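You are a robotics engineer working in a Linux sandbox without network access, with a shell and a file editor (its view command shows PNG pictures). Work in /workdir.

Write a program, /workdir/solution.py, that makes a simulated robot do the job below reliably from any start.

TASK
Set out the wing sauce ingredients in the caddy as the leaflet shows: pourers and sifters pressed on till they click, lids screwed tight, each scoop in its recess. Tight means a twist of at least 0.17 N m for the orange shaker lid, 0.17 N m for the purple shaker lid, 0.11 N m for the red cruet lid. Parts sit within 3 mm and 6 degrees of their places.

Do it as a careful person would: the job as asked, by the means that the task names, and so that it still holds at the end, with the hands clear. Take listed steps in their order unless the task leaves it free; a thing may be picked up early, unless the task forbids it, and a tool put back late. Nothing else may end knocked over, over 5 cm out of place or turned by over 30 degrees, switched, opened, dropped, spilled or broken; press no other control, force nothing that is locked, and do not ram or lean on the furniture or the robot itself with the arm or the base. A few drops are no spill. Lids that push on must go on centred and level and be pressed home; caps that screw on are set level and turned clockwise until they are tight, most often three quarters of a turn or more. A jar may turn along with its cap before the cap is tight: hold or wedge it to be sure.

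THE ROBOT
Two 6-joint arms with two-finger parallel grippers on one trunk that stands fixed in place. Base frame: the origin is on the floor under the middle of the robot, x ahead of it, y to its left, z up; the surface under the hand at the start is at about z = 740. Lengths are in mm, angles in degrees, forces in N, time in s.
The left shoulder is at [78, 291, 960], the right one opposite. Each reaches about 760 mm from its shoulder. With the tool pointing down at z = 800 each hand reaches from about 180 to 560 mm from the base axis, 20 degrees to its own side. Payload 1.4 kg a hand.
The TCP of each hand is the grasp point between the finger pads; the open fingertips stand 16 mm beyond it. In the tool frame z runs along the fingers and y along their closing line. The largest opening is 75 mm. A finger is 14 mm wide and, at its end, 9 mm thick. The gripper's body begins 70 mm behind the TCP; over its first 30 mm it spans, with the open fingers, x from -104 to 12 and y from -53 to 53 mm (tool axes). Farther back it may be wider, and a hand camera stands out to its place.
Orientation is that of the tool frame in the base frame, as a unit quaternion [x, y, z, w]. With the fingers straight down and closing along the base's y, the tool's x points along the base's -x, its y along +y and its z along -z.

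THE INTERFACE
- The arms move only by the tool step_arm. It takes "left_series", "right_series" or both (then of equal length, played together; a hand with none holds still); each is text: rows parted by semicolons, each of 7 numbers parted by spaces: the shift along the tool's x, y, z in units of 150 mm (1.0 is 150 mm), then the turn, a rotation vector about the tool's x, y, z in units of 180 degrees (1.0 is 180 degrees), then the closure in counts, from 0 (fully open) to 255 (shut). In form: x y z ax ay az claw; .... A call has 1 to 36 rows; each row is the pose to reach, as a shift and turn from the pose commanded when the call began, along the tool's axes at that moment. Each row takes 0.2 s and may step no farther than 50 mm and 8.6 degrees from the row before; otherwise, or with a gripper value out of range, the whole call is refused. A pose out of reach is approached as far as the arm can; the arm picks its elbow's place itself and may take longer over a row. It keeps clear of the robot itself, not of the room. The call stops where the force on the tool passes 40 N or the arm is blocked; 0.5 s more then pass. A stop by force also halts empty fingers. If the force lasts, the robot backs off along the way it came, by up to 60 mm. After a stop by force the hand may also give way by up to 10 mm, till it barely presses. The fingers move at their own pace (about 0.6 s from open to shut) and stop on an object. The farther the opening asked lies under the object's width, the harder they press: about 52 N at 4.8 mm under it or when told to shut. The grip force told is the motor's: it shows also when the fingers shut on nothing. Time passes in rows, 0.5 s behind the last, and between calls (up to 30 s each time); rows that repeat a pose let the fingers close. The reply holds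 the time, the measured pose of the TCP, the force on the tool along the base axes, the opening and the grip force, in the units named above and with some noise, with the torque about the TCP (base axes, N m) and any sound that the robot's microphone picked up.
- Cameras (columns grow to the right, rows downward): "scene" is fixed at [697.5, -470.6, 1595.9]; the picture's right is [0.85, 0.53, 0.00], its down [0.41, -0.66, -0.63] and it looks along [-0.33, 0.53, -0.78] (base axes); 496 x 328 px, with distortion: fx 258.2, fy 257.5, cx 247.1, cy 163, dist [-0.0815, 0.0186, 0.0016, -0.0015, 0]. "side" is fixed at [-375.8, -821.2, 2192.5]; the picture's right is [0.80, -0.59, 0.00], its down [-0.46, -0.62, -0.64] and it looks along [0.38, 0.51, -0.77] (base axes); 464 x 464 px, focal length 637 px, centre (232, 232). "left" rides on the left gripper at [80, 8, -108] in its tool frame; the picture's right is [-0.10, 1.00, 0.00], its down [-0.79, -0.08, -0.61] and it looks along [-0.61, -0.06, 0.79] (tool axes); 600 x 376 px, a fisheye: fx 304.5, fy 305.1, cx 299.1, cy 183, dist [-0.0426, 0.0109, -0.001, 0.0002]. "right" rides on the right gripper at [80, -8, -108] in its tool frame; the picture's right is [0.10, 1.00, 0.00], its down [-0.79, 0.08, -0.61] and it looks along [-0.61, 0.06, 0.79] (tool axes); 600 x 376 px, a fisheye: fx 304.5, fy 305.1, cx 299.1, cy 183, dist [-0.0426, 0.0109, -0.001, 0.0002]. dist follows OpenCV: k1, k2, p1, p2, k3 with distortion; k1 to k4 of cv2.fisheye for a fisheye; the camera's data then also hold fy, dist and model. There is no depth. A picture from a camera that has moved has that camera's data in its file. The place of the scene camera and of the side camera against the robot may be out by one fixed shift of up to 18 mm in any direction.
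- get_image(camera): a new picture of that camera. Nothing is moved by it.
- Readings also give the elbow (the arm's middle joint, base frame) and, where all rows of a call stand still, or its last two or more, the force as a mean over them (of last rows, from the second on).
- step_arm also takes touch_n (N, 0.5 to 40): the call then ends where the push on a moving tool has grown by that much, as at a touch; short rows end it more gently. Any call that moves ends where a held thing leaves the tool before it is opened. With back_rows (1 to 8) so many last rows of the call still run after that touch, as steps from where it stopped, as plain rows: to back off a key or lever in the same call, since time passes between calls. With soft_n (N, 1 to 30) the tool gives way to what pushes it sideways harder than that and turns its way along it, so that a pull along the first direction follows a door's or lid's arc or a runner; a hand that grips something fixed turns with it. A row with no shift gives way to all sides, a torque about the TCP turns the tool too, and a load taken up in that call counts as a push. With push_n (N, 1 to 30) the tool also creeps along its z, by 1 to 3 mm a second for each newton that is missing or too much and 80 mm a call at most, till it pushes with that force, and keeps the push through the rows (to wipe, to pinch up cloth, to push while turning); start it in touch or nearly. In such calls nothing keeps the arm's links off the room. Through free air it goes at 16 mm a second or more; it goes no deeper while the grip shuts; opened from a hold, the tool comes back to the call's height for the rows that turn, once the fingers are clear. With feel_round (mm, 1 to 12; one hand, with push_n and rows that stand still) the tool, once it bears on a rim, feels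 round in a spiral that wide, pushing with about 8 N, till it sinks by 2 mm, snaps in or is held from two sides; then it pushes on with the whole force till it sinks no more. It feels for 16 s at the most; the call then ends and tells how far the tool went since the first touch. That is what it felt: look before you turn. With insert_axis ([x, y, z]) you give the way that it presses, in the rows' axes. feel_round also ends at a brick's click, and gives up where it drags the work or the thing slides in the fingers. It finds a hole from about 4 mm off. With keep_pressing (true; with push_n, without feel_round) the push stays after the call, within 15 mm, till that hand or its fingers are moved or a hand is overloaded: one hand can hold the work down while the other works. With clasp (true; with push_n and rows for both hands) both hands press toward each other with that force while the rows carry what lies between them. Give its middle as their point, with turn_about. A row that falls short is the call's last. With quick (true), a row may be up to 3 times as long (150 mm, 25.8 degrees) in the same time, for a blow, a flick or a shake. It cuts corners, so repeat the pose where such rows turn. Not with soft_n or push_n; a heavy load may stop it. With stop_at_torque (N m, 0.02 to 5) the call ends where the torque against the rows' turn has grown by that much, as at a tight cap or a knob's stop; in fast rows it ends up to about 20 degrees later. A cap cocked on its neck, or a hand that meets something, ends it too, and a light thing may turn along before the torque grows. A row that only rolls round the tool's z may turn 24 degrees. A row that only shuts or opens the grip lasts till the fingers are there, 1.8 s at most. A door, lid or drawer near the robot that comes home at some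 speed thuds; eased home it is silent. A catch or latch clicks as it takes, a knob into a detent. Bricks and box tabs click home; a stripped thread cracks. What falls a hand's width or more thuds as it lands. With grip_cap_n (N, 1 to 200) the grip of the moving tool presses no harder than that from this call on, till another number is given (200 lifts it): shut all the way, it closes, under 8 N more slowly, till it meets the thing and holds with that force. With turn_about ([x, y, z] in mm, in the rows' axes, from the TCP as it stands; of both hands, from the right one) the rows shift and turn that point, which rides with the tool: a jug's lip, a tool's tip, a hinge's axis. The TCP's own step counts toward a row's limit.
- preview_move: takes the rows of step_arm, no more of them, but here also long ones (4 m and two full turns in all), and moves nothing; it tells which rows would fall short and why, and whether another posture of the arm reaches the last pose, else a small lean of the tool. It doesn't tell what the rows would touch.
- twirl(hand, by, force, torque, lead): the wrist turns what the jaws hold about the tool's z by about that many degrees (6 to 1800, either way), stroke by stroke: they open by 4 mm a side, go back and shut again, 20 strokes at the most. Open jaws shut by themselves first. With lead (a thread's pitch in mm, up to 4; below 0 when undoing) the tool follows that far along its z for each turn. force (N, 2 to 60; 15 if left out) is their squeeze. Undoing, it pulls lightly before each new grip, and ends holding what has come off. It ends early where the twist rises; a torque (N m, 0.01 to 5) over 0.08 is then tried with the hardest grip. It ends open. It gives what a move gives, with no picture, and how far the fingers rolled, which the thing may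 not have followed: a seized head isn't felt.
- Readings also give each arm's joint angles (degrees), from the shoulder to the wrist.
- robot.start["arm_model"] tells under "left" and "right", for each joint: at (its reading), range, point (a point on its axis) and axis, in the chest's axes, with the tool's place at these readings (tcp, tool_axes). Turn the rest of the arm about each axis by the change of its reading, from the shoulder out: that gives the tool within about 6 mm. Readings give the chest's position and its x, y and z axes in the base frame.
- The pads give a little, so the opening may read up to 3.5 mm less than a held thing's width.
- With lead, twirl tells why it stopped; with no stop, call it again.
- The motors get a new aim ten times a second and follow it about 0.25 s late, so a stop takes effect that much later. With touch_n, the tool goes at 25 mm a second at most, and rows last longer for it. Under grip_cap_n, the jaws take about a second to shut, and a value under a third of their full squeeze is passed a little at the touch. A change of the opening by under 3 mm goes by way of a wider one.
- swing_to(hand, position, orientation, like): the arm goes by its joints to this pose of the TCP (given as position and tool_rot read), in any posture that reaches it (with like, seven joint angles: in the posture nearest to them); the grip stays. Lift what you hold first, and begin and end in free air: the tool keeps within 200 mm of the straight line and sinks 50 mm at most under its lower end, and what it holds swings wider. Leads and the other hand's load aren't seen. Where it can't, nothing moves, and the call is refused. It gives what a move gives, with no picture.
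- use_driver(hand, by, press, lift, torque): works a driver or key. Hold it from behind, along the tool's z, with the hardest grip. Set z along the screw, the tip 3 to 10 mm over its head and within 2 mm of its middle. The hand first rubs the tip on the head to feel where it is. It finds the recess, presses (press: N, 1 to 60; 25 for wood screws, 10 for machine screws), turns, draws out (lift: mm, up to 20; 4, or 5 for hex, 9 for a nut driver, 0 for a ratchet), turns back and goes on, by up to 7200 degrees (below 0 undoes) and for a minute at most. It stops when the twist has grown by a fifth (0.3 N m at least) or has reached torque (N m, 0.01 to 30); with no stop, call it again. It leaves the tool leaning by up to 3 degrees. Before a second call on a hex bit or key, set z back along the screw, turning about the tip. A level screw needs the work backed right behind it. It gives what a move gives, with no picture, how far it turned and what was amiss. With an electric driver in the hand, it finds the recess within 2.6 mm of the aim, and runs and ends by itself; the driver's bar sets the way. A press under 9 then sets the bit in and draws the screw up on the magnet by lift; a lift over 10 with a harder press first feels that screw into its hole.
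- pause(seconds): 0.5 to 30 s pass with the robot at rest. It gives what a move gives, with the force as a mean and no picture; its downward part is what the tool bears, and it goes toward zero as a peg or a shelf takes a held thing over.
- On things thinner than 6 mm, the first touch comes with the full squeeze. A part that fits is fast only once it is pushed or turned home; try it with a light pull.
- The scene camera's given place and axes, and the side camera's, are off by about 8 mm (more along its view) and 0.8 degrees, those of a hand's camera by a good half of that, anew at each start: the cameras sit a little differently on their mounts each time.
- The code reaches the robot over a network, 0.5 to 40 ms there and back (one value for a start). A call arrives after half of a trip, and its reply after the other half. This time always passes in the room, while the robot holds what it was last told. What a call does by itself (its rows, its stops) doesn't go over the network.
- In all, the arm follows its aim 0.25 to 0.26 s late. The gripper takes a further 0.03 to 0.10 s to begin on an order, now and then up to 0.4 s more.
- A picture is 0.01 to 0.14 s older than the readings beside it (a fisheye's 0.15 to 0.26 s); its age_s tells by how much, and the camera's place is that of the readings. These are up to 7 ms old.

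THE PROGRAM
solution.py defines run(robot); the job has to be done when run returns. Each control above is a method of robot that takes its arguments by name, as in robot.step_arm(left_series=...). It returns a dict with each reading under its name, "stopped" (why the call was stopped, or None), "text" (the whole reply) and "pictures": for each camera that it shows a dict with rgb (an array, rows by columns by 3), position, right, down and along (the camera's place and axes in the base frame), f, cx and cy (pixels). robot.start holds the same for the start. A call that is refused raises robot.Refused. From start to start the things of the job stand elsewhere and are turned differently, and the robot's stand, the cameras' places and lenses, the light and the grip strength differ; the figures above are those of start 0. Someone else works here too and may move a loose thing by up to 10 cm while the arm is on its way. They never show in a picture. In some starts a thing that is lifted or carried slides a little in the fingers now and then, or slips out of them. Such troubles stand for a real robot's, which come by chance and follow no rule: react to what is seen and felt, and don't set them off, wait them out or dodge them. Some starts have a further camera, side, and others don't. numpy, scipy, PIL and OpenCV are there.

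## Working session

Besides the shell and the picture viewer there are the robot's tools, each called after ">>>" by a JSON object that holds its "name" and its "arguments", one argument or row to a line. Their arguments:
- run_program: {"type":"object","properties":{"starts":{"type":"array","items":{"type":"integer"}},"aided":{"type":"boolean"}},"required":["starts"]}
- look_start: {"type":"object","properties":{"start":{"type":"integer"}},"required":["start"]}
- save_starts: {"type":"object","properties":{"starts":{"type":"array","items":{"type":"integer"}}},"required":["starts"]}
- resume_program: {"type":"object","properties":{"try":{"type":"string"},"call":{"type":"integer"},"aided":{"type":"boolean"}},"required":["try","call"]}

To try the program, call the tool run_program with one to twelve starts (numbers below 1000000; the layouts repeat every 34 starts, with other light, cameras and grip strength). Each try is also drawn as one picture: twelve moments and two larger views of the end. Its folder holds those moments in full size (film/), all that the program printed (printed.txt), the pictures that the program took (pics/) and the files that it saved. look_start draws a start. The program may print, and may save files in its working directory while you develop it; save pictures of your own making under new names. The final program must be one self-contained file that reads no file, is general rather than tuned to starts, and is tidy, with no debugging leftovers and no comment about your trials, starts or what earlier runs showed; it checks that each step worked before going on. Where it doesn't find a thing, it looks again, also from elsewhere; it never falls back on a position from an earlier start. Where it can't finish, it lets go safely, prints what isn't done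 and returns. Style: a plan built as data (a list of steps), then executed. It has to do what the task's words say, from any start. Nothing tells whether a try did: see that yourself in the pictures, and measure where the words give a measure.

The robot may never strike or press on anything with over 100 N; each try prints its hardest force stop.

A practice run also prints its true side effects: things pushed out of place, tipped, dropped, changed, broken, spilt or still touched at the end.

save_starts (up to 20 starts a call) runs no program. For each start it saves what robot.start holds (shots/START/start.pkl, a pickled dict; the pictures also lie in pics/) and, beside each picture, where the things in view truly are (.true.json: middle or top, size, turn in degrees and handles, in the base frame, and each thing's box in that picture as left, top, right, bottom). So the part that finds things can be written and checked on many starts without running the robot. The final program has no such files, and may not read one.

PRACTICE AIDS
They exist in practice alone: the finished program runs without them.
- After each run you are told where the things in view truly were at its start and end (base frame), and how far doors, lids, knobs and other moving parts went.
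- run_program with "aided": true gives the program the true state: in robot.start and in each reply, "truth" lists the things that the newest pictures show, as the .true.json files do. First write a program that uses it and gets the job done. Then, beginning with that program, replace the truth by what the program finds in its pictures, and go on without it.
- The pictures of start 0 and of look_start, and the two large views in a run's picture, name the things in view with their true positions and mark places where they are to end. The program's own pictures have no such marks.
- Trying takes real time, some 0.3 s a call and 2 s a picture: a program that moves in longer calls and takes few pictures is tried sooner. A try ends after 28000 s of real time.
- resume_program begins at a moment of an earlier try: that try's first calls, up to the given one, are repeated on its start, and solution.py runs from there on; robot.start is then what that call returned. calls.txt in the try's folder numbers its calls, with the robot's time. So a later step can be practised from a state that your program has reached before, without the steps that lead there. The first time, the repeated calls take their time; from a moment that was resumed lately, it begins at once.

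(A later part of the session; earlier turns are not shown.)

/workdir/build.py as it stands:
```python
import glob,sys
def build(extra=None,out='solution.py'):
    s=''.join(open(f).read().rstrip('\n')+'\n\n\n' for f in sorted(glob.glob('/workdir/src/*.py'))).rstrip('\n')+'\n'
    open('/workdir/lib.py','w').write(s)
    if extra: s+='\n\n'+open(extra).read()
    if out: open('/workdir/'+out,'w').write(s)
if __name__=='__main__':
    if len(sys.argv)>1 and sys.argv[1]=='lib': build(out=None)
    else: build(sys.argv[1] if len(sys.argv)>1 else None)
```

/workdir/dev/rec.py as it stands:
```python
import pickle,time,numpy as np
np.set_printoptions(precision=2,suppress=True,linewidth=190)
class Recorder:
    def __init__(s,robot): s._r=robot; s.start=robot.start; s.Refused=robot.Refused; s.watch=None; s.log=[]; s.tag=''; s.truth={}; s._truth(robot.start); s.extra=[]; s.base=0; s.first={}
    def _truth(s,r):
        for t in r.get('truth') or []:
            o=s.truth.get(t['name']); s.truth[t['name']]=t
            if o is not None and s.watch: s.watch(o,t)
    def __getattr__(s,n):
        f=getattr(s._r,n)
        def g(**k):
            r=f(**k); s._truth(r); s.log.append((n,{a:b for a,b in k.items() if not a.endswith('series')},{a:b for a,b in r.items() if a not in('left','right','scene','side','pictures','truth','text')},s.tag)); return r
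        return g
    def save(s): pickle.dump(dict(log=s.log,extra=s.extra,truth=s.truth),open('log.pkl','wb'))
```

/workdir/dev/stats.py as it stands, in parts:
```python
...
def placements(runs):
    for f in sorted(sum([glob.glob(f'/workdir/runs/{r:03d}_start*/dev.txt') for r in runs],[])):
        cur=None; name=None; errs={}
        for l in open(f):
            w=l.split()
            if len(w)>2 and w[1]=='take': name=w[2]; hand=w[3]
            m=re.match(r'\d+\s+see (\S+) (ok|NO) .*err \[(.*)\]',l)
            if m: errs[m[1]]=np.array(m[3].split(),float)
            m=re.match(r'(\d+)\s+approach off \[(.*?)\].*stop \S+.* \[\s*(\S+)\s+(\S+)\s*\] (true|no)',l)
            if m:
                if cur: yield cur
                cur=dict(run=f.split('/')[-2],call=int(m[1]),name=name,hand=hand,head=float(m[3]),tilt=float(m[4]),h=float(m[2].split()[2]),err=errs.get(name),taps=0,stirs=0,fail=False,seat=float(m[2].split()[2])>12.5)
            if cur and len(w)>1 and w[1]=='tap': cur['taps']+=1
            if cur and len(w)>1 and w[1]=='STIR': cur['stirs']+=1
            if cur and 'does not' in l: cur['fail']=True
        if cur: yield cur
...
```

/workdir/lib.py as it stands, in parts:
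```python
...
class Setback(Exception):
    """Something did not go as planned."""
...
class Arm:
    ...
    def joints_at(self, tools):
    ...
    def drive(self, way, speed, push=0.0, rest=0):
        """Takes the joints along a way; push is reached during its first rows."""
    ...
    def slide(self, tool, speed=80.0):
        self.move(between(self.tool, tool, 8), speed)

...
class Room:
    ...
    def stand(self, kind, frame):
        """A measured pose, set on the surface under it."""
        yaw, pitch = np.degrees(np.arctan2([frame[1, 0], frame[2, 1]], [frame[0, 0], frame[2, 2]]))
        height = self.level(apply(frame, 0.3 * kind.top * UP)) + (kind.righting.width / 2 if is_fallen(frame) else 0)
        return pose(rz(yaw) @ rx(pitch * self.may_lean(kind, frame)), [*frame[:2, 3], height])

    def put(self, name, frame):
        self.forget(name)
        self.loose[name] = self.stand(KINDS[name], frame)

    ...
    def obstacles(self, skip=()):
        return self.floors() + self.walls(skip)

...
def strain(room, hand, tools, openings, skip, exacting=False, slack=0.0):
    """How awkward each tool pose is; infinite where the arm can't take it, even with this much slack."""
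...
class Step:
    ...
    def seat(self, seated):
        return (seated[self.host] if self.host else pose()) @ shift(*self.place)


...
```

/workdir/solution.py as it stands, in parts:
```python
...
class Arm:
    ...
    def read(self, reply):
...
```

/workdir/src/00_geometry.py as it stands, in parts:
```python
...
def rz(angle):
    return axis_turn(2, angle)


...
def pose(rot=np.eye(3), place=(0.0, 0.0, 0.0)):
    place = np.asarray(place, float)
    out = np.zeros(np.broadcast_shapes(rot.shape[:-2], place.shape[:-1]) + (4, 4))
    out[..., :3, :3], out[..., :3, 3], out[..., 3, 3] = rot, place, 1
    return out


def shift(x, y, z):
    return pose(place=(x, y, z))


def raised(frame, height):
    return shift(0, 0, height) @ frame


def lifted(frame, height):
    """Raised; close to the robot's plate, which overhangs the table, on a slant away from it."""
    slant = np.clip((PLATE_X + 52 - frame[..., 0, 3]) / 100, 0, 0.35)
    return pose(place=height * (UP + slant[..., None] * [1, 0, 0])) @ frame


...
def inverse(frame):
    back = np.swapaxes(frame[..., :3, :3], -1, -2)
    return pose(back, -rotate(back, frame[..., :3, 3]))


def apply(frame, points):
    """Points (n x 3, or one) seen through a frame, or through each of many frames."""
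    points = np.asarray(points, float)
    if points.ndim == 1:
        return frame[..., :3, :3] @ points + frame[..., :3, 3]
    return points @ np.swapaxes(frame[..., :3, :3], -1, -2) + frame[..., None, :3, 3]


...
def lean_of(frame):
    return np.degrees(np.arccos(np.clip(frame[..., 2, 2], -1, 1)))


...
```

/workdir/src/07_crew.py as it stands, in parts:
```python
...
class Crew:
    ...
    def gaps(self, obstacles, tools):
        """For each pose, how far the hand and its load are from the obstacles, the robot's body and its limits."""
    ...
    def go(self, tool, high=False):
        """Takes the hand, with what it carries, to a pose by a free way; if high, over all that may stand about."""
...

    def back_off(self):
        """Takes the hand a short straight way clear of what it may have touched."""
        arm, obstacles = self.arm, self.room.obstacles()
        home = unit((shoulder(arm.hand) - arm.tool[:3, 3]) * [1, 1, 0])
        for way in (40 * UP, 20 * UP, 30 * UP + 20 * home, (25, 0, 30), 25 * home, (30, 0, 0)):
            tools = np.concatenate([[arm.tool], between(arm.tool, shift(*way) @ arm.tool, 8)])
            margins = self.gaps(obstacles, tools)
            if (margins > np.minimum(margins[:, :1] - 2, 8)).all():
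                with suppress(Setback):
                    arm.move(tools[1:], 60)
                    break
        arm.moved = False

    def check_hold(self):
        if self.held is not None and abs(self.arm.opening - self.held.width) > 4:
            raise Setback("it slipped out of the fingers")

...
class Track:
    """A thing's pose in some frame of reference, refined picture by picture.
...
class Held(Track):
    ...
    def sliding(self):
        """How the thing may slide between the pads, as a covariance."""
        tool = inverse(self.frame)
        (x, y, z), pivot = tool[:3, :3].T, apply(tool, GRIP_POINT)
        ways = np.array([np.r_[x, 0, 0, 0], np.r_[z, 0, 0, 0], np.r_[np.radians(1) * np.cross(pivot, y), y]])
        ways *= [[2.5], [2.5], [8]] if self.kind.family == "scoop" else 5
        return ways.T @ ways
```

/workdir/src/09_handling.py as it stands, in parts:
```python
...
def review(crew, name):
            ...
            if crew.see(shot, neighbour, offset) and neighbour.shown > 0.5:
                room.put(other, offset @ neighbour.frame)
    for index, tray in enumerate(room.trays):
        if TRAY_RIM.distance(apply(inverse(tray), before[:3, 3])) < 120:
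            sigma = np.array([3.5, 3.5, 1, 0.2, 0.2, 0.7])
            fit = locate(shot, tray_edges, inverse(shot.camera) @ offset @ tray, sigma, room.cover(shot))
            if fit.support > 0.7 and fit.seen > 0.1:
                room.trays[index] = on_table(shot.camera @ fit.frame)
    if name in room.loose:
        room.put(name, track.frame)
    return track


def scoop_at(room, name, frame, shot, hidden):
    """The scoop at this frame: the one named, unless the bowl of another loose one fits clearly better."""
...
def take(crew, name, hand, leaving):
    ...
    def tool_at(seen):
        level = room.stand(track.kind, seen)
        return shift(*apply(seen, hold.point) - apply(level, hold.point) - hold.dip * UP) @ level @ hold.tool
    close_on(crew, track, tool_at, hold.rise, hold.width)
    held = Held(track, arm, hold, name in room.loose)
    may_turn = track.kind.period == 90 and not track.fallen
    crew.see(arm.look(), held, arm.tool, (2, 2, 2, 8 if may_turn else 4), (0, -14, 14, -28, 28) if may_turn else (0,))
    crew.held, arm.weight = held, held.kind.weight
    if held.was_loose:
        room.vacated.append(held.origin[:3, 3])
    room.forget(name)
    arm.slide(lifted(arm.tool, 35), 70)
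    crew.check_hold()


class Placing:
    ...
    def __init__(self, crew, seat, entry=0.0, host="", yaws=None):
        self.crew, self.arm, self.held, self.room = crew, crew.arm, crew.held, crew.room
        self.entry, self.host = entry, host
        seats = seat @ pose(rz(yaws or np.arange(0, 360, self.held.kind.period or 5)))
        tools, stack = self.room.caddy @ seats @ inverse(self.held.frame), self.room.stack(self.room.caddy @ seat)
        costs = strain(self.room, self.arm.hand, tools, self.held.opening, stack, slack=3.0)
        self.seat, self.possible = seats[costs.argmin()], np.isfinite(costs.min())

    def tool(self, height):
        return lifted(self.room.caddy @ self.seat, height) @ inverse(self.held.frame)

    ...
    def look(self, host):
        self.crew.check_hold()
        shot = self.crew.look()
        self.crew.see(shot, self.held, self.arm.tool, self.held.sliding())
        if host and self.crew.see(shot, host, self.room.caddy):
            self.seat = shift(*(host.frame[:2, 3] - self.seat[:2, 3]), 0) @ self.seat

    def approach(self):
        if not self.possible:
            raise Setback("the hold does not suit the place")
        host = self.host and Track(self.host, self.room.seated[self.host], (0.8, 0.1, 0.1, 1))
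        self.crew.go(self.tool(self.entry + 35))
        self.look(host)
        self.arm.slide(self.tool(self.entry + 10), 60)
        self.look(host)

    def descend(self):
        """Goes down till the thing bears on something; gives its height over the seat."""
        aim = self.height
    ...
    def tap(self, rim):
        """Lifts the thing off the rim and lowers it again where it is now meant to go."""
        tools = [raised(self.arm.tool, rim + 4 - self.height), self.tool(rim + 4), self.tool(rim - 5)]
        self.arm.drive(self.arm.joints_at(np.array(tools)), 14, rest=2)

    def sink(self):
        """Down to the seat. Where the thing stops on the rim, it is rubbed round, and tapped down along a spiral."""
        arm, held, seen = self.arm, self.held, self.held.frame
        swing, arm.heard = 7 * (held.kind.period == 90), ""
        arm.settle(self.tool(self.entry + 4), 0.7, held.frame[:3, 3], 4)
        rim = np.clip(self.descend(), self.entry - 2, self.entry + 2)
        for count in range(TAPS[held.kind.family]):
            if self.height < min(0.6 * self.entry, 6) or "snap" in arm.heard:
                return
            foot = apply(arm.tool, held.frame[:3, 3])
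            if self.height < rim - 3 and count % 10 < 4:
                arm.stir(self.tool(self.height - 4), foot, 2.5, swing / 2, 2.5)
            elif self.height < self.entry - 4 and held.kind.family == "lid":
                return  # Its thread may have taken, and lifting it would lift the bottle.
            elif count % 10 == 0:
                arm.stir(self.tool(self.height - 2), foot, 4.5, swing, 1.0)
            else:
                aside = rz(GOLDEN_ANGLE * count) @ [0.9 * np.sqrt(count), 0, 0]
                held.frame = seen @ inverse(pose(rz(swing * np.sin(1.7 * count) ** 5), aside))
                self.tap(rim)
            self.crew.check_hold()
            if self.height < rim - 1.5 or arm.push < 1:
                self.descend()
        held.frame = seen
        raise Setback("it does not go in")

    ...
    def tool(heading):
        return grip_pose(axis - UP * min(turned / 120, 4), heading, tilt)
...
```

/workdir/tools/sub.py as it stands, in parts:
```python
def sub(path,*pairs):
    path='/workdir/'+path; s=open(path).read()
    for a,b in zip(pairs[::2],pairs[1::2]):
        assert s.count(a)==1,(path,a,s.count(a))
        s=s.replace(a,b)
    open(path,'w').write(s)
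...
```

```bash
cd /workdir && grep -n "def lifted" -A10 src/*.py | cut -d- -f3- ; grep -n "def lean_of\|def is_fallen" -A3 src/*.py | cut -d- -f3-; ls runs | tail -45 | tr '\n' ' '; echo; for d in runs/03[2-8]_start*; do f=$d/dev.txt; [ -f $f ] || f=$d/printed.txt; grep -HnE "^[a-z].*: " $f | grep -v CK | sed 's#runs/##; s#/dev.txt##' | cut -c1-120; done
```

```text
src/00_geometry.py:77:def lifted(frame, height):
    """Raised; close to the robot's plate, which overhangs the table, on a slant away from it."""
    slant = np.clip((PLATE_X + 52 - frame[..., 0, 3]) / 100, 0, 0.35)
    return pose(place=height * (UP + slant[..., None] * [1, 0, 0])) @ frame


def rotate(rot, vector):
    return (rot @ np.asarray(vector, float)[..., None])[..., 0]


def inverse(frame):
src/00_geometry.py:125:def lean_of(frame):
    return np.degrees(np.arccos(np.clip(frame[..., 2, 2], -1, 1)))



src/00_geometry.py:133:def is_fallen(frame):
    return bool(lean_of(frame) > 45)


032_start37 032_start41 032_start43 032_start45 032_start53 032_start60 033_start35 033_start43 034_start38 034_start39 034_start40 034_start42 034_start44 034_start46 034_start47 034_start48 034_start49 034_start50 035_start46 035_start48 036_start0 037_start51 037_start52 037_start54 037_start55 037_start56 037_start57 037_start62 037_start63 037_start66 037_start67 037_start78 037_start79 038_start100 038_start113 038_start58 038_start59 038_start61 038_start64 038_start65 038_start73 038_start74 038_start81 038_start86 038_start88 
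032_start35:21:ginger shaker: it does not go in
032_start35:32:ginger shaker: it does not go in
032_start35:63:garlic shaker: stopped in row 11 (left hand): the held thing left the tool; the commanded pose is now the
032_start35:64:garlic shaker: it is nowhere in sight
032_start35:65:garlic shaker: it is nowhere in sight
032_start35:66:garlic shaker: it is nowhere in sight
032_start35:67:garlic shaker: it is nowhere in sight
032_start35:68:garlic shaker: it is nowhere in sight
032_start35:69:garlic shaker: it is nowhere in sight
032_start35:136:beige pourer: no hold is free
032_start35:137:beige pourer: no hand can bring it there
032_start35:138:beige pourer: no hand can bring it there
032_start35:139:beige pourer: no hand can bring it there
032_start35:140:beige pourer: no hand can bring it there
032_start35:141:beige pourer: no hand can bring it there
032_start35:142:beige pourer: no hand can bring it there
032_start35:147:blue pourer: right hand out of reach, approached as far as the arm can
032_start35:196:yellow sifter: stopped in row 11 (right hand): the held thing left the tool; the commanded pose is now t
032_start35:306:half tablespoon scoop: it does not go in
032_start35:317:half tablespoon scoop: it does not go in
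032_start36:134:beige pourer: a finger stands on something
032_start36:150:beige pourer: a finger stands on something
032_start36:166:beige pourer: a finger stands on something
032_start36:340:half tablespoon scoop: it does not go in
032_start37:130:tablespoon scoop: it is not where it was
032_start37:154:tablespoon scoop: there is no free way
032_start37:197:garlic shaker: stopped in row 8 (left hand): the held thing left the tool; the commanded pose is now the
032_start37:244:vinegar cruet: there is no free way
032_start41:70:ginger shaker: there is no free way
032_start41:91:maple cruet: there is no free way
032_start41:310:half teaspoon scoop: the caddy does not show where it should be
032_start41:315:half teaspoon scoop: the caddy does not show where it should be
032_start41:320:half teaspoon scoop: the caddy does not show where it should be
032_start41:353:half teaspoon scoop: it does not go in
032_start41:364:half teaspoon scoop: it does not go in
032_start43:78:garlic shaker: it does not go in
032_start43:89:garlic shaker: it does not go in
032_start43:103:garlic shaker: it is no longer under the hand
032_start43:327:red cruet lid: it does not go in
032_start43:340:red cruet lid: it does not go in
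032_start43:387:purple shaker lid: it is not where it was
032_start43:407:purple shaker lid: it does not go in
032_start43:437:half tablespoon scoop: it is not where it was
032_start43:441:half tablespoon scoop: the caddy does not show where it should be
032_start43:446:half tablespoon scoop: the caddy does not show where it should be
032_start43:451:half tablespoon scoop: the caddy does not show where it should be
032_start43:456:half tablespoon scoop: the caddy does not show where it should be
032_start43:508:half teaspoon scoop: it is not where it was
032_start43:513:half teaspoon scoop: the hand met something
032_start43:519:half teaspoon scoop: no hold is free
032_start43:520:half teaspoon scoop: no hand can bring it there
032_start43:521:half teaspoon scoop: no hand can bring it there
032_start43:522:half teaspoon scoop: no hand can bring it there
032_start43:523:half teaspoon scoop: no hand can bring it there
032_start43:527:teaspoon scoop: there is no free way
032_start43:530:teaspoon scoop: there is no free way
032_start43:532:teaspoon scoop: there is no free way
032_start43:534:teaspoon scoop: there is no free way
032_start43:536:teaspoon scoop: there is no free way
032_start43:538:teaspoon scoop: there is no free way
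032_start43:540:teaspoon scoop: there is no free way
032_start43:544:tablespoon scoop: there is no free way
032_start43:546:tablespoon scoop: there is no free way
032_start43:548:tablespoon scoop: there is no free way
032_start43:550:tablespoon scoop: there is no free way
032_start43:552:tablespoon scoop: there is no free way
032_start43:554:tablespoon scoop: there is no free way
032_start43:556:tablespoon scoop: there is no free way
032_start43:559:half teaspoon scoop: no hand can bring it there
032_start43:560:half teaspoon scoop: no hand can bring it there
032_start43:561:half teaspoon scoop: no hand can bring it there
032_start43:562:half teaspoon scoop: no hand can bring it there
032_start43:563:half teaspoon scoop: no hand can bring it there
032_start43:564:half teaspoon scoop: no hand can bring it there
032_start43:565:half teaspoon scoop: no hand can bring it there
032_start43:569:teaspoon scoop: there is no free way
032_start43:571:teaspoon scoop: there is no free way
032_start43:573:teaspoon scoop: there is no free way
032_start43:575:teaspoon scoop: there is no free way
032_start43:577:teaspoon scoop: there is no free way
032_start43:579:teaspoon scoop: there is no free way
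032_start43:581:teaspoon scoop: there is no free way
032_start43:585:tablespoon scoop: there is no free way
032_start43:587:tablespoon scoop: there is no free way
032_start43:589:tablespoon scoop: there is no free way
032_start43:591:tablespoon scoop: there is no free way
032_start43:593:tablespoon scoop: there is no free way
032_start43:595:tablespoon scoop: there is no free way
032_start43:597:tablespoon scoop: there is no free way
032_start45:105:blue pourer: right hand out of reach, approached as far as the arm can
032_start45:145:beige pourer: it is not where it was
032_start45:146:beige pourer: it is nowhere in sight
032_start45:147:beige pourer: it is nowhere in sight
032_start45:151:beige pourer: it is not where it was
032_start45:157:beige pourer: a finger stands on something
032_start45:163:beige pourer: a finger stands on something
032_start45:173:beige pourer: the hand met something
032_start45:335:orange shaker lid: the hand met something
032_start45:364:half tablespoon scoop: it does not go in
032_start45:375:half tablespoon scoop: it does not go in
032_start45:440:teaspoon scoop: it does not go in
032_start45:451:teaspoon scoop: it does not go in
032_start45:498:tablespoon scoop: it does not go in
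032_start45:509:tablespoon scoop: it does not go in
032_start45:520:tablespoon scoop: the caddy does not show where it should be
032_start45:559:beige pourer: the hand met something
032_start53:104:maple cruet: there is no free way
032_start53:106:maple cruet: there is no free way
032_start53:122:maple cruet: there is no free way
032_start53:124:maple cruet: there is no free way
032_start53:140:maple cruet: there is no free way
032_start53:315:purple shaker lid: a finger stands on something
032_start53:338:purple shaker lid: it does not go in
032_start53:351:purple shaker lid: it does not go in
032_start53:418:orange shaker lid: it does not go in
032_start53:431:orange shaker lid: it does not go in
032_start60:113:blue pourer: there is no free way
032_start60:114:blue pourer: the hold does not suit the seat
032_start60:193:yellow sifter: the caddy does not show where it should be
032_start60:198:yellow sifter: the caddy does not show where it should be
032_start60:241:white sifter: a finger stands on something
032_start60:286:purple shaker lid: it does not go in
032_start60:299:purple shaker lid: it does not go in
032_start60:366:orange shaker lid: it is not where it was
032_start60:367:orange shaker lid: no hand can bring it there
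032_start60:368:orange shaker lid: no hand can bring it there
032_start60:369:orange shaker lid: no hand can bring it there
032_start60:370:orange shaker lid: no hand can bring it there
032_start60:372:orange shaker lid: no hand can bring it there
032_start60:373:orange shaker lid: no hand can bring it there
032_start60:412:half teaspoon scoop: it does not go in
032_start60:423:half teaspoon scoop: it does not go in
032_start60:434:half teaspoon scoop: the caddy does not show where it should be
032_start60:439:half teaspoon scoop: the caddy does not show where it should be
032_start60:481:teaspoon scoop: it does not go in
032_start60:492:teaspoon scoop: it does not go in
032_start60:552:orange shaker lid: no hand can bring it there
032_start60:553:orange shaker lid: no hand can bring it there
032_start60:554:orange shaker lid: no hand can bring it there
032_start60:555:orange shaker lid: no hand can bring it there
032_start60:556:orange shaker lid: no hand can bring it there
032_start60:557:orange shaker lid: no hand can bring it there
032_start60:558:orange shaker lid: no hand can bring it there
033_start35:13:ginger shaker: stopped in row 10 (left hand): the held thing left the tool; the commanded pose is now the
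033_start35:17:ginger shaker: it is not where it was
033_start35:21:ginger shaker: it is not where it was
033_start35:25:ginger shaker: it is not where it was
033_start35:67:garlic shaker: a pose is out of reach
033_start35:82:garlic shaker: stopped in row 7 (left hand): the held thing left the tool; the commanded pose is now the 
033_start35:131:maple cruet: stopped in row 7 (left hand): the held thing left the tool; the commanded pose is now the m
033_start35:140:maple cruet: a pose is out of reach
033_start35:176:soy cruet: stopped in row 7 (left hand): the held thing left the tool; the commanded pose is now the mea
033_start35:244:beige pourer: it does not go in
033_start35:408:orange shaker lid: it does not go in
033_start35:520:purple shaker lid: it does not go in
033_start43:172:white sifter: it is not where it was
033_start43:428:tablespoon scoop: stopped in row 12 (left hand): the held thing left the tool; the commanded pose is now
034_start38:340:half tablespoon scoop: it is not where it was
034_start38:347:half tablespoon scoop: it is not where it was
034_start38:383:half tablespoon scoop: it does not sit right
034_start38:390:half tablespoon scoop: it is not where it was
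034_start38:391:half tablespoon scoop: no hand can bring it there
034_start38:420:teaspoon scoop: it is not where it was
034_start38:486:half tablespoon scoop: it is not where it was
034_start40:144:maple cruet: it does not go in
034_start40:363:orange shaker lid: the hand met something
034_start42:203:white sifter: the hand met something
034_start42:209:white sifter: the hand met something
034_start42:423:half tablespoon scoop: it does not go in
034_start44:68:ginger shaker: it is not where it was
034_start44:72:ginger shaker: it is not where it was
034_start44:77:ginger shaker: it is not where it was
034_start44:87:ginger shaker: right hand out of reach, approached as far as the arm can
034_start44:90:ginger shaker: left hand out of reach, approached as far as the arm can
034_start44:96:ginger shaker: left hand out of reach, approached as far as the arm can
034_start44:100:ginger shaker: it is not where it was
034_start44:239:purple shaker lid: the hand met something
034_start44:428:tablespoon scoop: it does not go in
034_start44:505:ginger shaker: it is not where it was
034_start44:510:ginger shaker: it is not where it was
034_start44:515:ginger shaker: it is not where it was
034_start44:516:ginger shaker: no hand can bring it there
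034_start47:8:garlic shaker: it is not where it was
034_start49:52:soy cruet: stopped in row 7 (left hand): the held thing left the tool; the commanded pose is now the meas
034_start49:314:half tablespoon scoop: the grip missed
034_start49:325:half tablespoon scoop: the grip missed
034_start49:328:half tablespoon scoop: right hand out of reach, approached as far as the arm can
035_start48:30:blue pourer: it is no longer under the hand
037_start52:86:vinegar cruet: stopped in row 7 (left hand): the held thing left the tool; the commanded pose is now the 
037_start52:399:half teaspoon scoop: the hand met something
037_start52:420:half teaspoon scoop: the hand met something
037_start52:452:half teaspoon scoop: it does not sit right
037_start52:467:half teaspoon scoop: the hand met something
037_start52:499:half teaspoon scoop: it does not sit right
037_start52:588:half teaspoon scoop: it does not go in
037_start52:655:half teaspoon scoop: it does not sit right
037_start52:720:half tablespoon scoop: it has not stayed in its recess
037_start52:740:half teaspoon scoop: the grip missed
037_start52:746:half teaspoon scoop: the hand met something
037_start52:751:half teaspoon scoop: no hold is free
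037_start52:757:half teaspoon scoop: it is no longer under the hand
037_start52:774:half teaspoon scoop: the hand met something
037_start54:285:orange shaker lid: a pose is out of reach
037_start54:396:orange shaker lid: it does not go in
037_start54:439:orange shaker lid: it is not where it was
037_start54:440:orange shaker lid: it is nowhere in sight
037_start54:487:purple shaker lid: a finger stands on something
037_start54:494:purple shaker lid: a finger stands on something
037_start54:653:orange shaker lid: it is nowhere in sight
037_start54:654:orange shaker lid: it is nowhere in sight
037_start56:379:half teaspoon scoop: it does not sit right
037_start63:348:half tablespoon scoop: it is not where it was
037_start66:407:orange shaker lid: no hand can turn it
037_start66:410:orange shaker lid: no hand can turn it
037_start66:534:orange shaker lid: no hand can turn it
037_start66:537:orange shaker lid: no hand can turn it
037_start67:94:garlic shaker: it is no longer under the hand
037_start67:204:beige pourer: it does not go in
037_start79:147:beige pourer: it is not where it was
037_start79:148:beige pourer: it is nowhere in sight
037_start79:149:beige pourer: no hand can bring it there
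037_start79:402:teaspoon scoop: it does not go in
037_start79:465:teaspoon scoop: it does not go in
037_start79:531:beige pourer: no hand can bring it there
037_start79:532:beige pourer: no hand can bring it there
038_start100:390:orange shaker lid: the hand met something
038_start100:403:orange shaker lid: the hand met something
038_start64:54:garlic shaker: stopped in row 27 (left hand): the held thing left the tool; the commanded pose is now the
038_start64:64:garlic shaker: the hold does not suit the place
038_start64:70:garlic shaker: it is not where it was
038_start64:74:garlic shaker: it is not where it was
038_start64:107:maple cruet: the hand met something
038_start64:176:maple cruet: it does not go in
038_start64:210:garlic shaker: no hand can bring it there
038_start64:304:yellow sifter: it is no longer under the hand
038_start64:503:garlic shaker: no hand can bring it there
038_start64:506:garlic shaker: no hand can bring it there
038_start81:55:soy cruet: stopped in row 7 (left hand): the held thing left the tool; the commanded pose is now the meas
038_start81:165:maple cruet: it does not go in
038_start81:240:beige pourer: it is not where it was
038_start81:484:tablespoon scoop: it does not go in
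038_start86:243:white sifter: it does not go in
038_start88:31:garlic shaker: it is not where it was
038_start88:104:maple cruet: stopped in row 7 (left hand): the held thing left the tool; the commanded pose is now the m
038_start88:423:half teaspoon scoop: it does not go in
038_start88:463:half teaspoon scoop: it does not sit right
038_start88:528:teaspoon scoop: it has not stayed in its recess
038_start88:537:teaspoon scoop: it is nowhere in sight
038_start88:560:teaspoon scoop: a finger stands on something
038_start88:570:teaspoon scoop: the grip missed
038_start88:571:teaspoon scoop: no hand can bring it there
038_start88:589:teaspoon scoop: it is nowhere in sight
```

```bash
cd /workdir && cp -r src dev/old/src_038b && PYTHONPATH=$PYTHONPATH:/workdir/tools python3 - <<'E'
from sub import sub,between
H='src/09_handling.py'
sub(H,'''    if name in room.loose:
        room.put(name, track.frame)
    return track
''','''    if name in room.loose:
        room.put(name, track.frame)
    elif name not in room.fast:
        room.seated[name] = inverse(room.caddy) @ track.frame
    return track
''',
'''        level = room.stand(track.kind, seen)
''','''        level = seen if name in room.seated and lean_of(seen) > 5 else room.stand(track.kind, seen)
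''',
'''    arm.slide(lifted(arm.tool, 35), 70)
    crew.check_hold()
''','''    arm.slide(crew.hovering(partial(lifted, arm.tool)), 70)
    crew.check_hold()
''',
'''        self.entry, self.host = entry, host
        seats = seat @ pose(rz(yaws or np.arange(0, 360, self.held.kind.period or 5)))
        tools, stack = self.room.caddy @ seats @ inverse(self.held.frame), self.room.stack(self.room.caddy @ seat)
        costs = strain(self.room, self.arm.hand, tools, self.held.opening, stack, slack=3.0)
        self.seat, self.possible = seats[costs.argmin()], np.isfinite(costs.min())

''','''        self.entry, self.host, self.drift = entry, host, np.zeros(3)
        seats = seat @ pose(rz(yaws or np.arange(0, 360, self.held.kind.period or 5)))
        self.seat = seats[self.costs(seats).argmin()]

    def costs(self, seats):
        tools, stack = self.room.caddy @ seats @ inverse(self.held.frame), self.room.stack(self.room.caddy @ seats[0])
        return strain(self.room, self.arm.hand, tools, self.held.opening, stack, slack=3.0)

    @property
    def possible(self):
        return np.isfinite(self.costs(self.seat[None])[0])

''',
'''        if not self.possible:
            raise Setback("the hold does not suit the place")
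        host = self.host and Track(self.host, self.room.seated[self.host], (0.8, 0.1, 0.1, 1))
        self.crew.go(self.tool(self.entry + 35))
        self.look(host)
        self.arm.slide(self.tool(self.entry + 10), 60)
''','''        host = self.host and Track(self.host, self.room.seated[self.host], (0.8, 0.1, 0.1, 1))
        if self.possible:
            self.crew.go(self.crew.hovering(lambda height: self.tool(self.entry + height)))
            self.look(host)
        if not self.possible:
            raise Setback("the hold does not suit the place")
        self.arm.slide(self.tool(self.entry + 10), 60)
''',
'''        tools = [raised(self.arm.tool, rim + 4 - self.height), self.tool(rim + 4), self.tool(rim - 5)]
        self.arm.drive(self.arm.joints_at(np.array(tools)), 14, rest=2)
''','''        arm, foot = self.arm, self.held.frame[:3, 3]
        down = shift(*-self.drift) @ np.array([self.tool(rim + 4), self.tool(rim - 5)])
        arm.drive(arm.joints_at(np.array([raised(arm.tool, rim + 4 - self.height), *down])), 14, rest=2)
        miss = (apply(arm.tool, foot) - apply(self.tool(self.height), foot)) * [1, 1, 0]
        self.drift = np.clip(self.drift + 0.5 * miss, -4, 4)
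''',
'''        rim = np.clip(self.descend(), self.entry - 2, self.entry + 2)
''','''        if self.descend() > self.entry + 12:
            raise Setback("something is in the way")
        rim = np.clip(self.height, self.entry - 2, self.entry + 2)
''')
C='src/07_crew.py'
sub(C,'''    def back_off(self):
''','''    def hovering(self, tool_at):
        """Of the poses at some height over a place, the one to carry from; high for a scoop, which may swing down."""
        for height in (70, 50) if self.held.kind.family == "scoop" else ():
            if self.gaps(self.room.obstacles(), tool_at(height)).min() > 8:
                return tool_at(height)
        return tool_at(35)

    def back_off(self):
''','[[2.5], [2.5], [8]]','[[2.5], [2.5], [12]]')
E
cat src/00_geometry.py | sed -n 1,135p
```

```text
"""Sets out the wing sauce caddy as its leaflet shows.

Both arms are first calibrated against the caddy with their hand cameras. Every thing is then
found in the pictures by fitting a model of its edges, and the steps of PLAN are carried out,
each one checked and tried again where it did not work. Lengths are in mm, angles in degrees.
"""
from contextlib import suppress
from copy import copy
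from dataclasses import dataclass, replace
from functools import lru_cache, partial

import cv2
import numpy as np
from numpy.lib.stride_tricks import sliding_window_view
from scipy.fft import fft2, ifft2, next_fast_len
from scipy.optimize import linear_sum_assignment
from scipy.sparse.csgraph import dijkstra
from scipy.spatial.transform import Rotation

# ---------------------------------------------------------------------------- geometry

TABLE_Z = 740.0
PLATE_X, PLATE_Z = 163.5, 861.0
UP = np.array([0.0, 0.0, 1.0])


def axis_turn(axis, angle):
    """Rotation about x (0), y (1) or z (2); takes arrays of angles too."""
    a = np.radians(angle)
    i, j = (axis + 1) % 3, (axis + 2) % 3
    rot = np.zeros(np.shape(a) + (3, 3))
    rot[..., axis, axis] = 1
    rot[..., i, i] = rot[..., j, j] = np.cos(a)
    rot[..., j, i] = np.sin(a)
    rot[..., i, j] = -np.sin(a)
    return rot


def rx(angle):
    return axis_turn(0, angle)


def ry(angle):
    return axis_turn(1, angle)


def rz(angle):
    return axis_turn(2, angle)


def turn(vector):
    vector = np.asarray(vector, float)
    flat = Rotation.from_rotvec(np.radians(vector.reshape(-1, 3))).as_matrix()
    return flat.reshape(vector.shape[:-1] + (3, 3))


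def turn_vector(rot):
    flat = Rotation.from_matrix(rot.reshape(-1, 3, 3)).as_rotvec(degrees=True)
    return flat.reshape(rot.shape[:-2] + (3,))


def pose(rot=np.eye(3), place=(0.0, 0.0, 0.0)):
    place = np.asarray(place, float)
    out = np.zeros(np.broadcast_shapes(rot.shape[:-2], place.shape[:-1]) + (4, 4))
    out[..., :3, :3], out[..., :3, 3], out[..., 3, 3] = rot, place, 1
    return out


def shift(x, y, z):
    return pose(place=(x, y, z))


def raised(frame, height):
    return shift(0, 0, height) @ frame


def lifted(frame, height):
    """Raised; close to the robot's plate, which overhangs the table, on a slant away from it."""
    slant = np.clip((PLATE_X + 52 - frame[..., 0, 3]) / 100, 0, 0.35)
    return pose(place=height * (UP + slant[..., None] * [1, 0, 0])) @ frame


def rotate(rot, vector):
    return (rot @ np.asarray(vector, float)[..., None])[..., 0]


def inverse(frame):
    back = np.swapaxes(frame[..., :3, :3], -1, -2)
    return pose(back, -rotate(back, frame[..., :3, 3]))


def apply(frame, points):
    """Points (n x 3, or one) seen through a frame, or through each of many frames."""
    points = np.asarray(points, float)
    if points.ndim == 1:
        return frame[..., :3, :3] @ points + frame[..., :3, 3]
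    return points @ np.swapaxes(frame[..., :3, :3], -1, -2) + frame[..., None, :3, 3]


def twist(frame):
    return np.concatenate([frame[..., :3, 3], turn_vector(frame[..., :3, :3])], -1)


def from_twist(six):
    six = np.asarray(six, float)
    return pose(turn(six[..., 3:]), six[..., :3])


def norm(vector):
    return np.linalg.norm(vector, axis=-1)


def unit(vector):
    return vector / (norm(vector)[..., None] + 1e-12)


def wrap(angle, period=360.0):
    return (angle + period / 2) % period - period / 2


def yaw_of(frame):
    return np.degrees(np.arctan2(frame[..., 1, 0] - frame[..., 0, 1], frame[..., 0, 0] + frame[..., 1, 1]))


def lean_of(frame):
    return np.degrees(np.arccos(np.clip(frame[..., 2, 2], -1, 1)))


def on_table(frame):
    return pose(rz(yaw_of(frame)), [*frame[:2, 3], TABLE_Z])


def is_fallen(frame):
    return bool(lean_of(frame) > 45)
```

```bash
cd /workdir && python3 build.py && awk 'length>120{print FILENAME":"FNR": "$0}' src/*.py; cat > tools/unused.py <<'E'
import ast,re,sys
s=open('/workdir/solution.py').read(); t=ast.parse(s)
names=set()
for n in ast.walk(t):
    if isinstance(n,(ast.FunctionDef,ast.ClassDef)): names.add(n.name)
    elif isinstance(n,ast.Name) and isinstance(n.ctx,ast.Store): names.add(n.id)
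    elif isinstance(n,ast.Attribute) and isinstance(n.ctx,ast.Store): names.add(n.attr)
    elif isinstance(n,ast.alias): names.add((n.asname or n.name).split('.')[-1])
loads=set()
for n in ast.walk(t):
    if isinstance(n,ast.Name) and isinstance(n.ctx,ast.Load): loads.add(n.id)
    elif isinstance(n,ast.Attribute) and isinstance(n.ctx,ast.Load): loads.add(n.attr)
print('never loaded:',sorted(n for n in names-loads if not n.startswith('_')))
for f in ast.walk(t):
    if isinstance(f,ast.FunctionDef):
        L={n.id for n in ast.walk(f) if isinstance(n,ast.Name) and isinstance(n.ctx,ast.Load)}
        S={n.id for n in ast.walk(f) if isinstance(n,ast.Name) and isinstance(n.ctx,ast.Store)}|{a.arg for a in f.args.args}
        u=[n for n in S-L if n not in('_','self')]
        if u: print(f.name,u)
import builtins
defined=names|set(dir(builtins))|{a.arg for n in ast.walk(t) if isinstance(n,ast.arguments) for a in n.args+n.kwonlyargs}|{n.name for n in ast.walk(t) if isinstance(n,ast.ExceptHandler)}
print('undefined:',sorted({n.id for n in ast.walk(t) if isinstance(n,ast.Name)}-defined))
E
python3 tools/unused.py; cat /tmp/s2.py; cat dev/sv.py
```

```text
src/02t_things.py:167:                       + [Edges.of(side * CARD_WIDTH / 2 * sideways + part * CARD_HEIGHT * slope, slope, -side * sideways)
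src/05_planning.py:8:     ((-76, -62, 1.5), 5, -37, 5), ((-76, -60, -45, -30, -14, 1.5), 20, -37, 5.5), ((-86, -66, -45, -24, -4), 13, -55, 12))])
src/06_room.py:146:         miss = np.log(np.maximum((colours + 8) / (bamboo + 8), 0.01) / (np.exp(kind.colour) + glare * np.array([1, 1.3, 2])))
src/06_room.py:148:         best = np.maximum(best, (1 - 0.6 * glare) / (1 + ((miss - light) ** 2).sum(-1) / 0.12 + light[..., 0] ** 2 / 0.7))
src/06_room.py:185:     for model, height, yaws, count in ((tray_edges, 12, np.arange(0, 180, 4), 2), (leaflet_edges, 0, np.arange(-20, 21, 2), 1)):
src/06_room.py:187:         off_caddy = CADDY_BLOCKS[0].distance(apply(inverse(room.caddy), np.dstack([grid.xy, np.full(grid.shape, TABLE_Z)]))) > 20
src/08_holds.py:71:         body = body_clearance(room.calibration, hand, np.array([lifted(able, up) for up in (0, 32, 55)]), opening).min(0)
never loaded: ['on_plane', 'run']
leaflet_edges ['eye']
undefined: []
import lib,os,sys
cv2.setNumThreads(1)
def survey_data(run,st):
    L=records(run,st); f=folder(run,st); c=min(int(x.split('/')[-1][:-4]) for x in glob.glob(f+'/ck/[0-9]*.pkl'))
    crew,left,truth=load_ck(run,st,c); shots=[mkshot(e) for e in L['extra'] if isinstance(e,dict) and e['call']<=c]
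    crew.bring_up_to_date(shots); return crew,shots,c
def bench(run,st):
    crew,shots,c=survey_data(run,st); room=crew.room; T=frames(int(st),crew.calibration); room.loose={}
    t=time.time(); d=find_things(room,list(KINDS),shots,False); t1=time.time()-t
    err=lambda n: 999 if n not in room.loose else norm((room.loose[n]-T[n])[:2,3]) if n in T else 0
    s=f'{run} {st} n{len(shots)} {t1:.0f}s doubt {[(n[:9],round(err(n))) for n in d]} wrong {[(n[:9],round(err(n))) for n in KINDS if err(n)>10 and n not in d]}'
    if d:
        t=time.time(); d=find_things(room,d,shots,True); s+=f' -> {time.time()-t:.0f}s doubt {[(n[:9],round(err(n))) for n in d]} wrong {[(n[:9],round(err(n))) for n in KINDS if err(n)>10 and n not in d]}'
    print(s,flush=True)
F=[(int(f.split('/')[-1][:3]),f.split('start')[-1]) for f in sorted(glob.glob('/workdir/runs/03[47]_start*'))][::-1]
for r,s in F[int(os.environ['K'])::2]: bench(r,s)
import lib,os,sys
cv2.setNumThreads(1)
def survey_data(run,st):
    L=records(run,st); f=folder(run,st); c=min(int(x.split('/')[-1][:-4]) for x in glob.glob(f+'/ck/[0-9]*.pkl'))
    crew,left,truth=load_ck(run,st,c); shots=[mkshot(e) for e in L['extra'] if isinstance(e,dict) and e['call']<=c]
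    crew.bring_up_to_date(shots); return crew,shots,c
```

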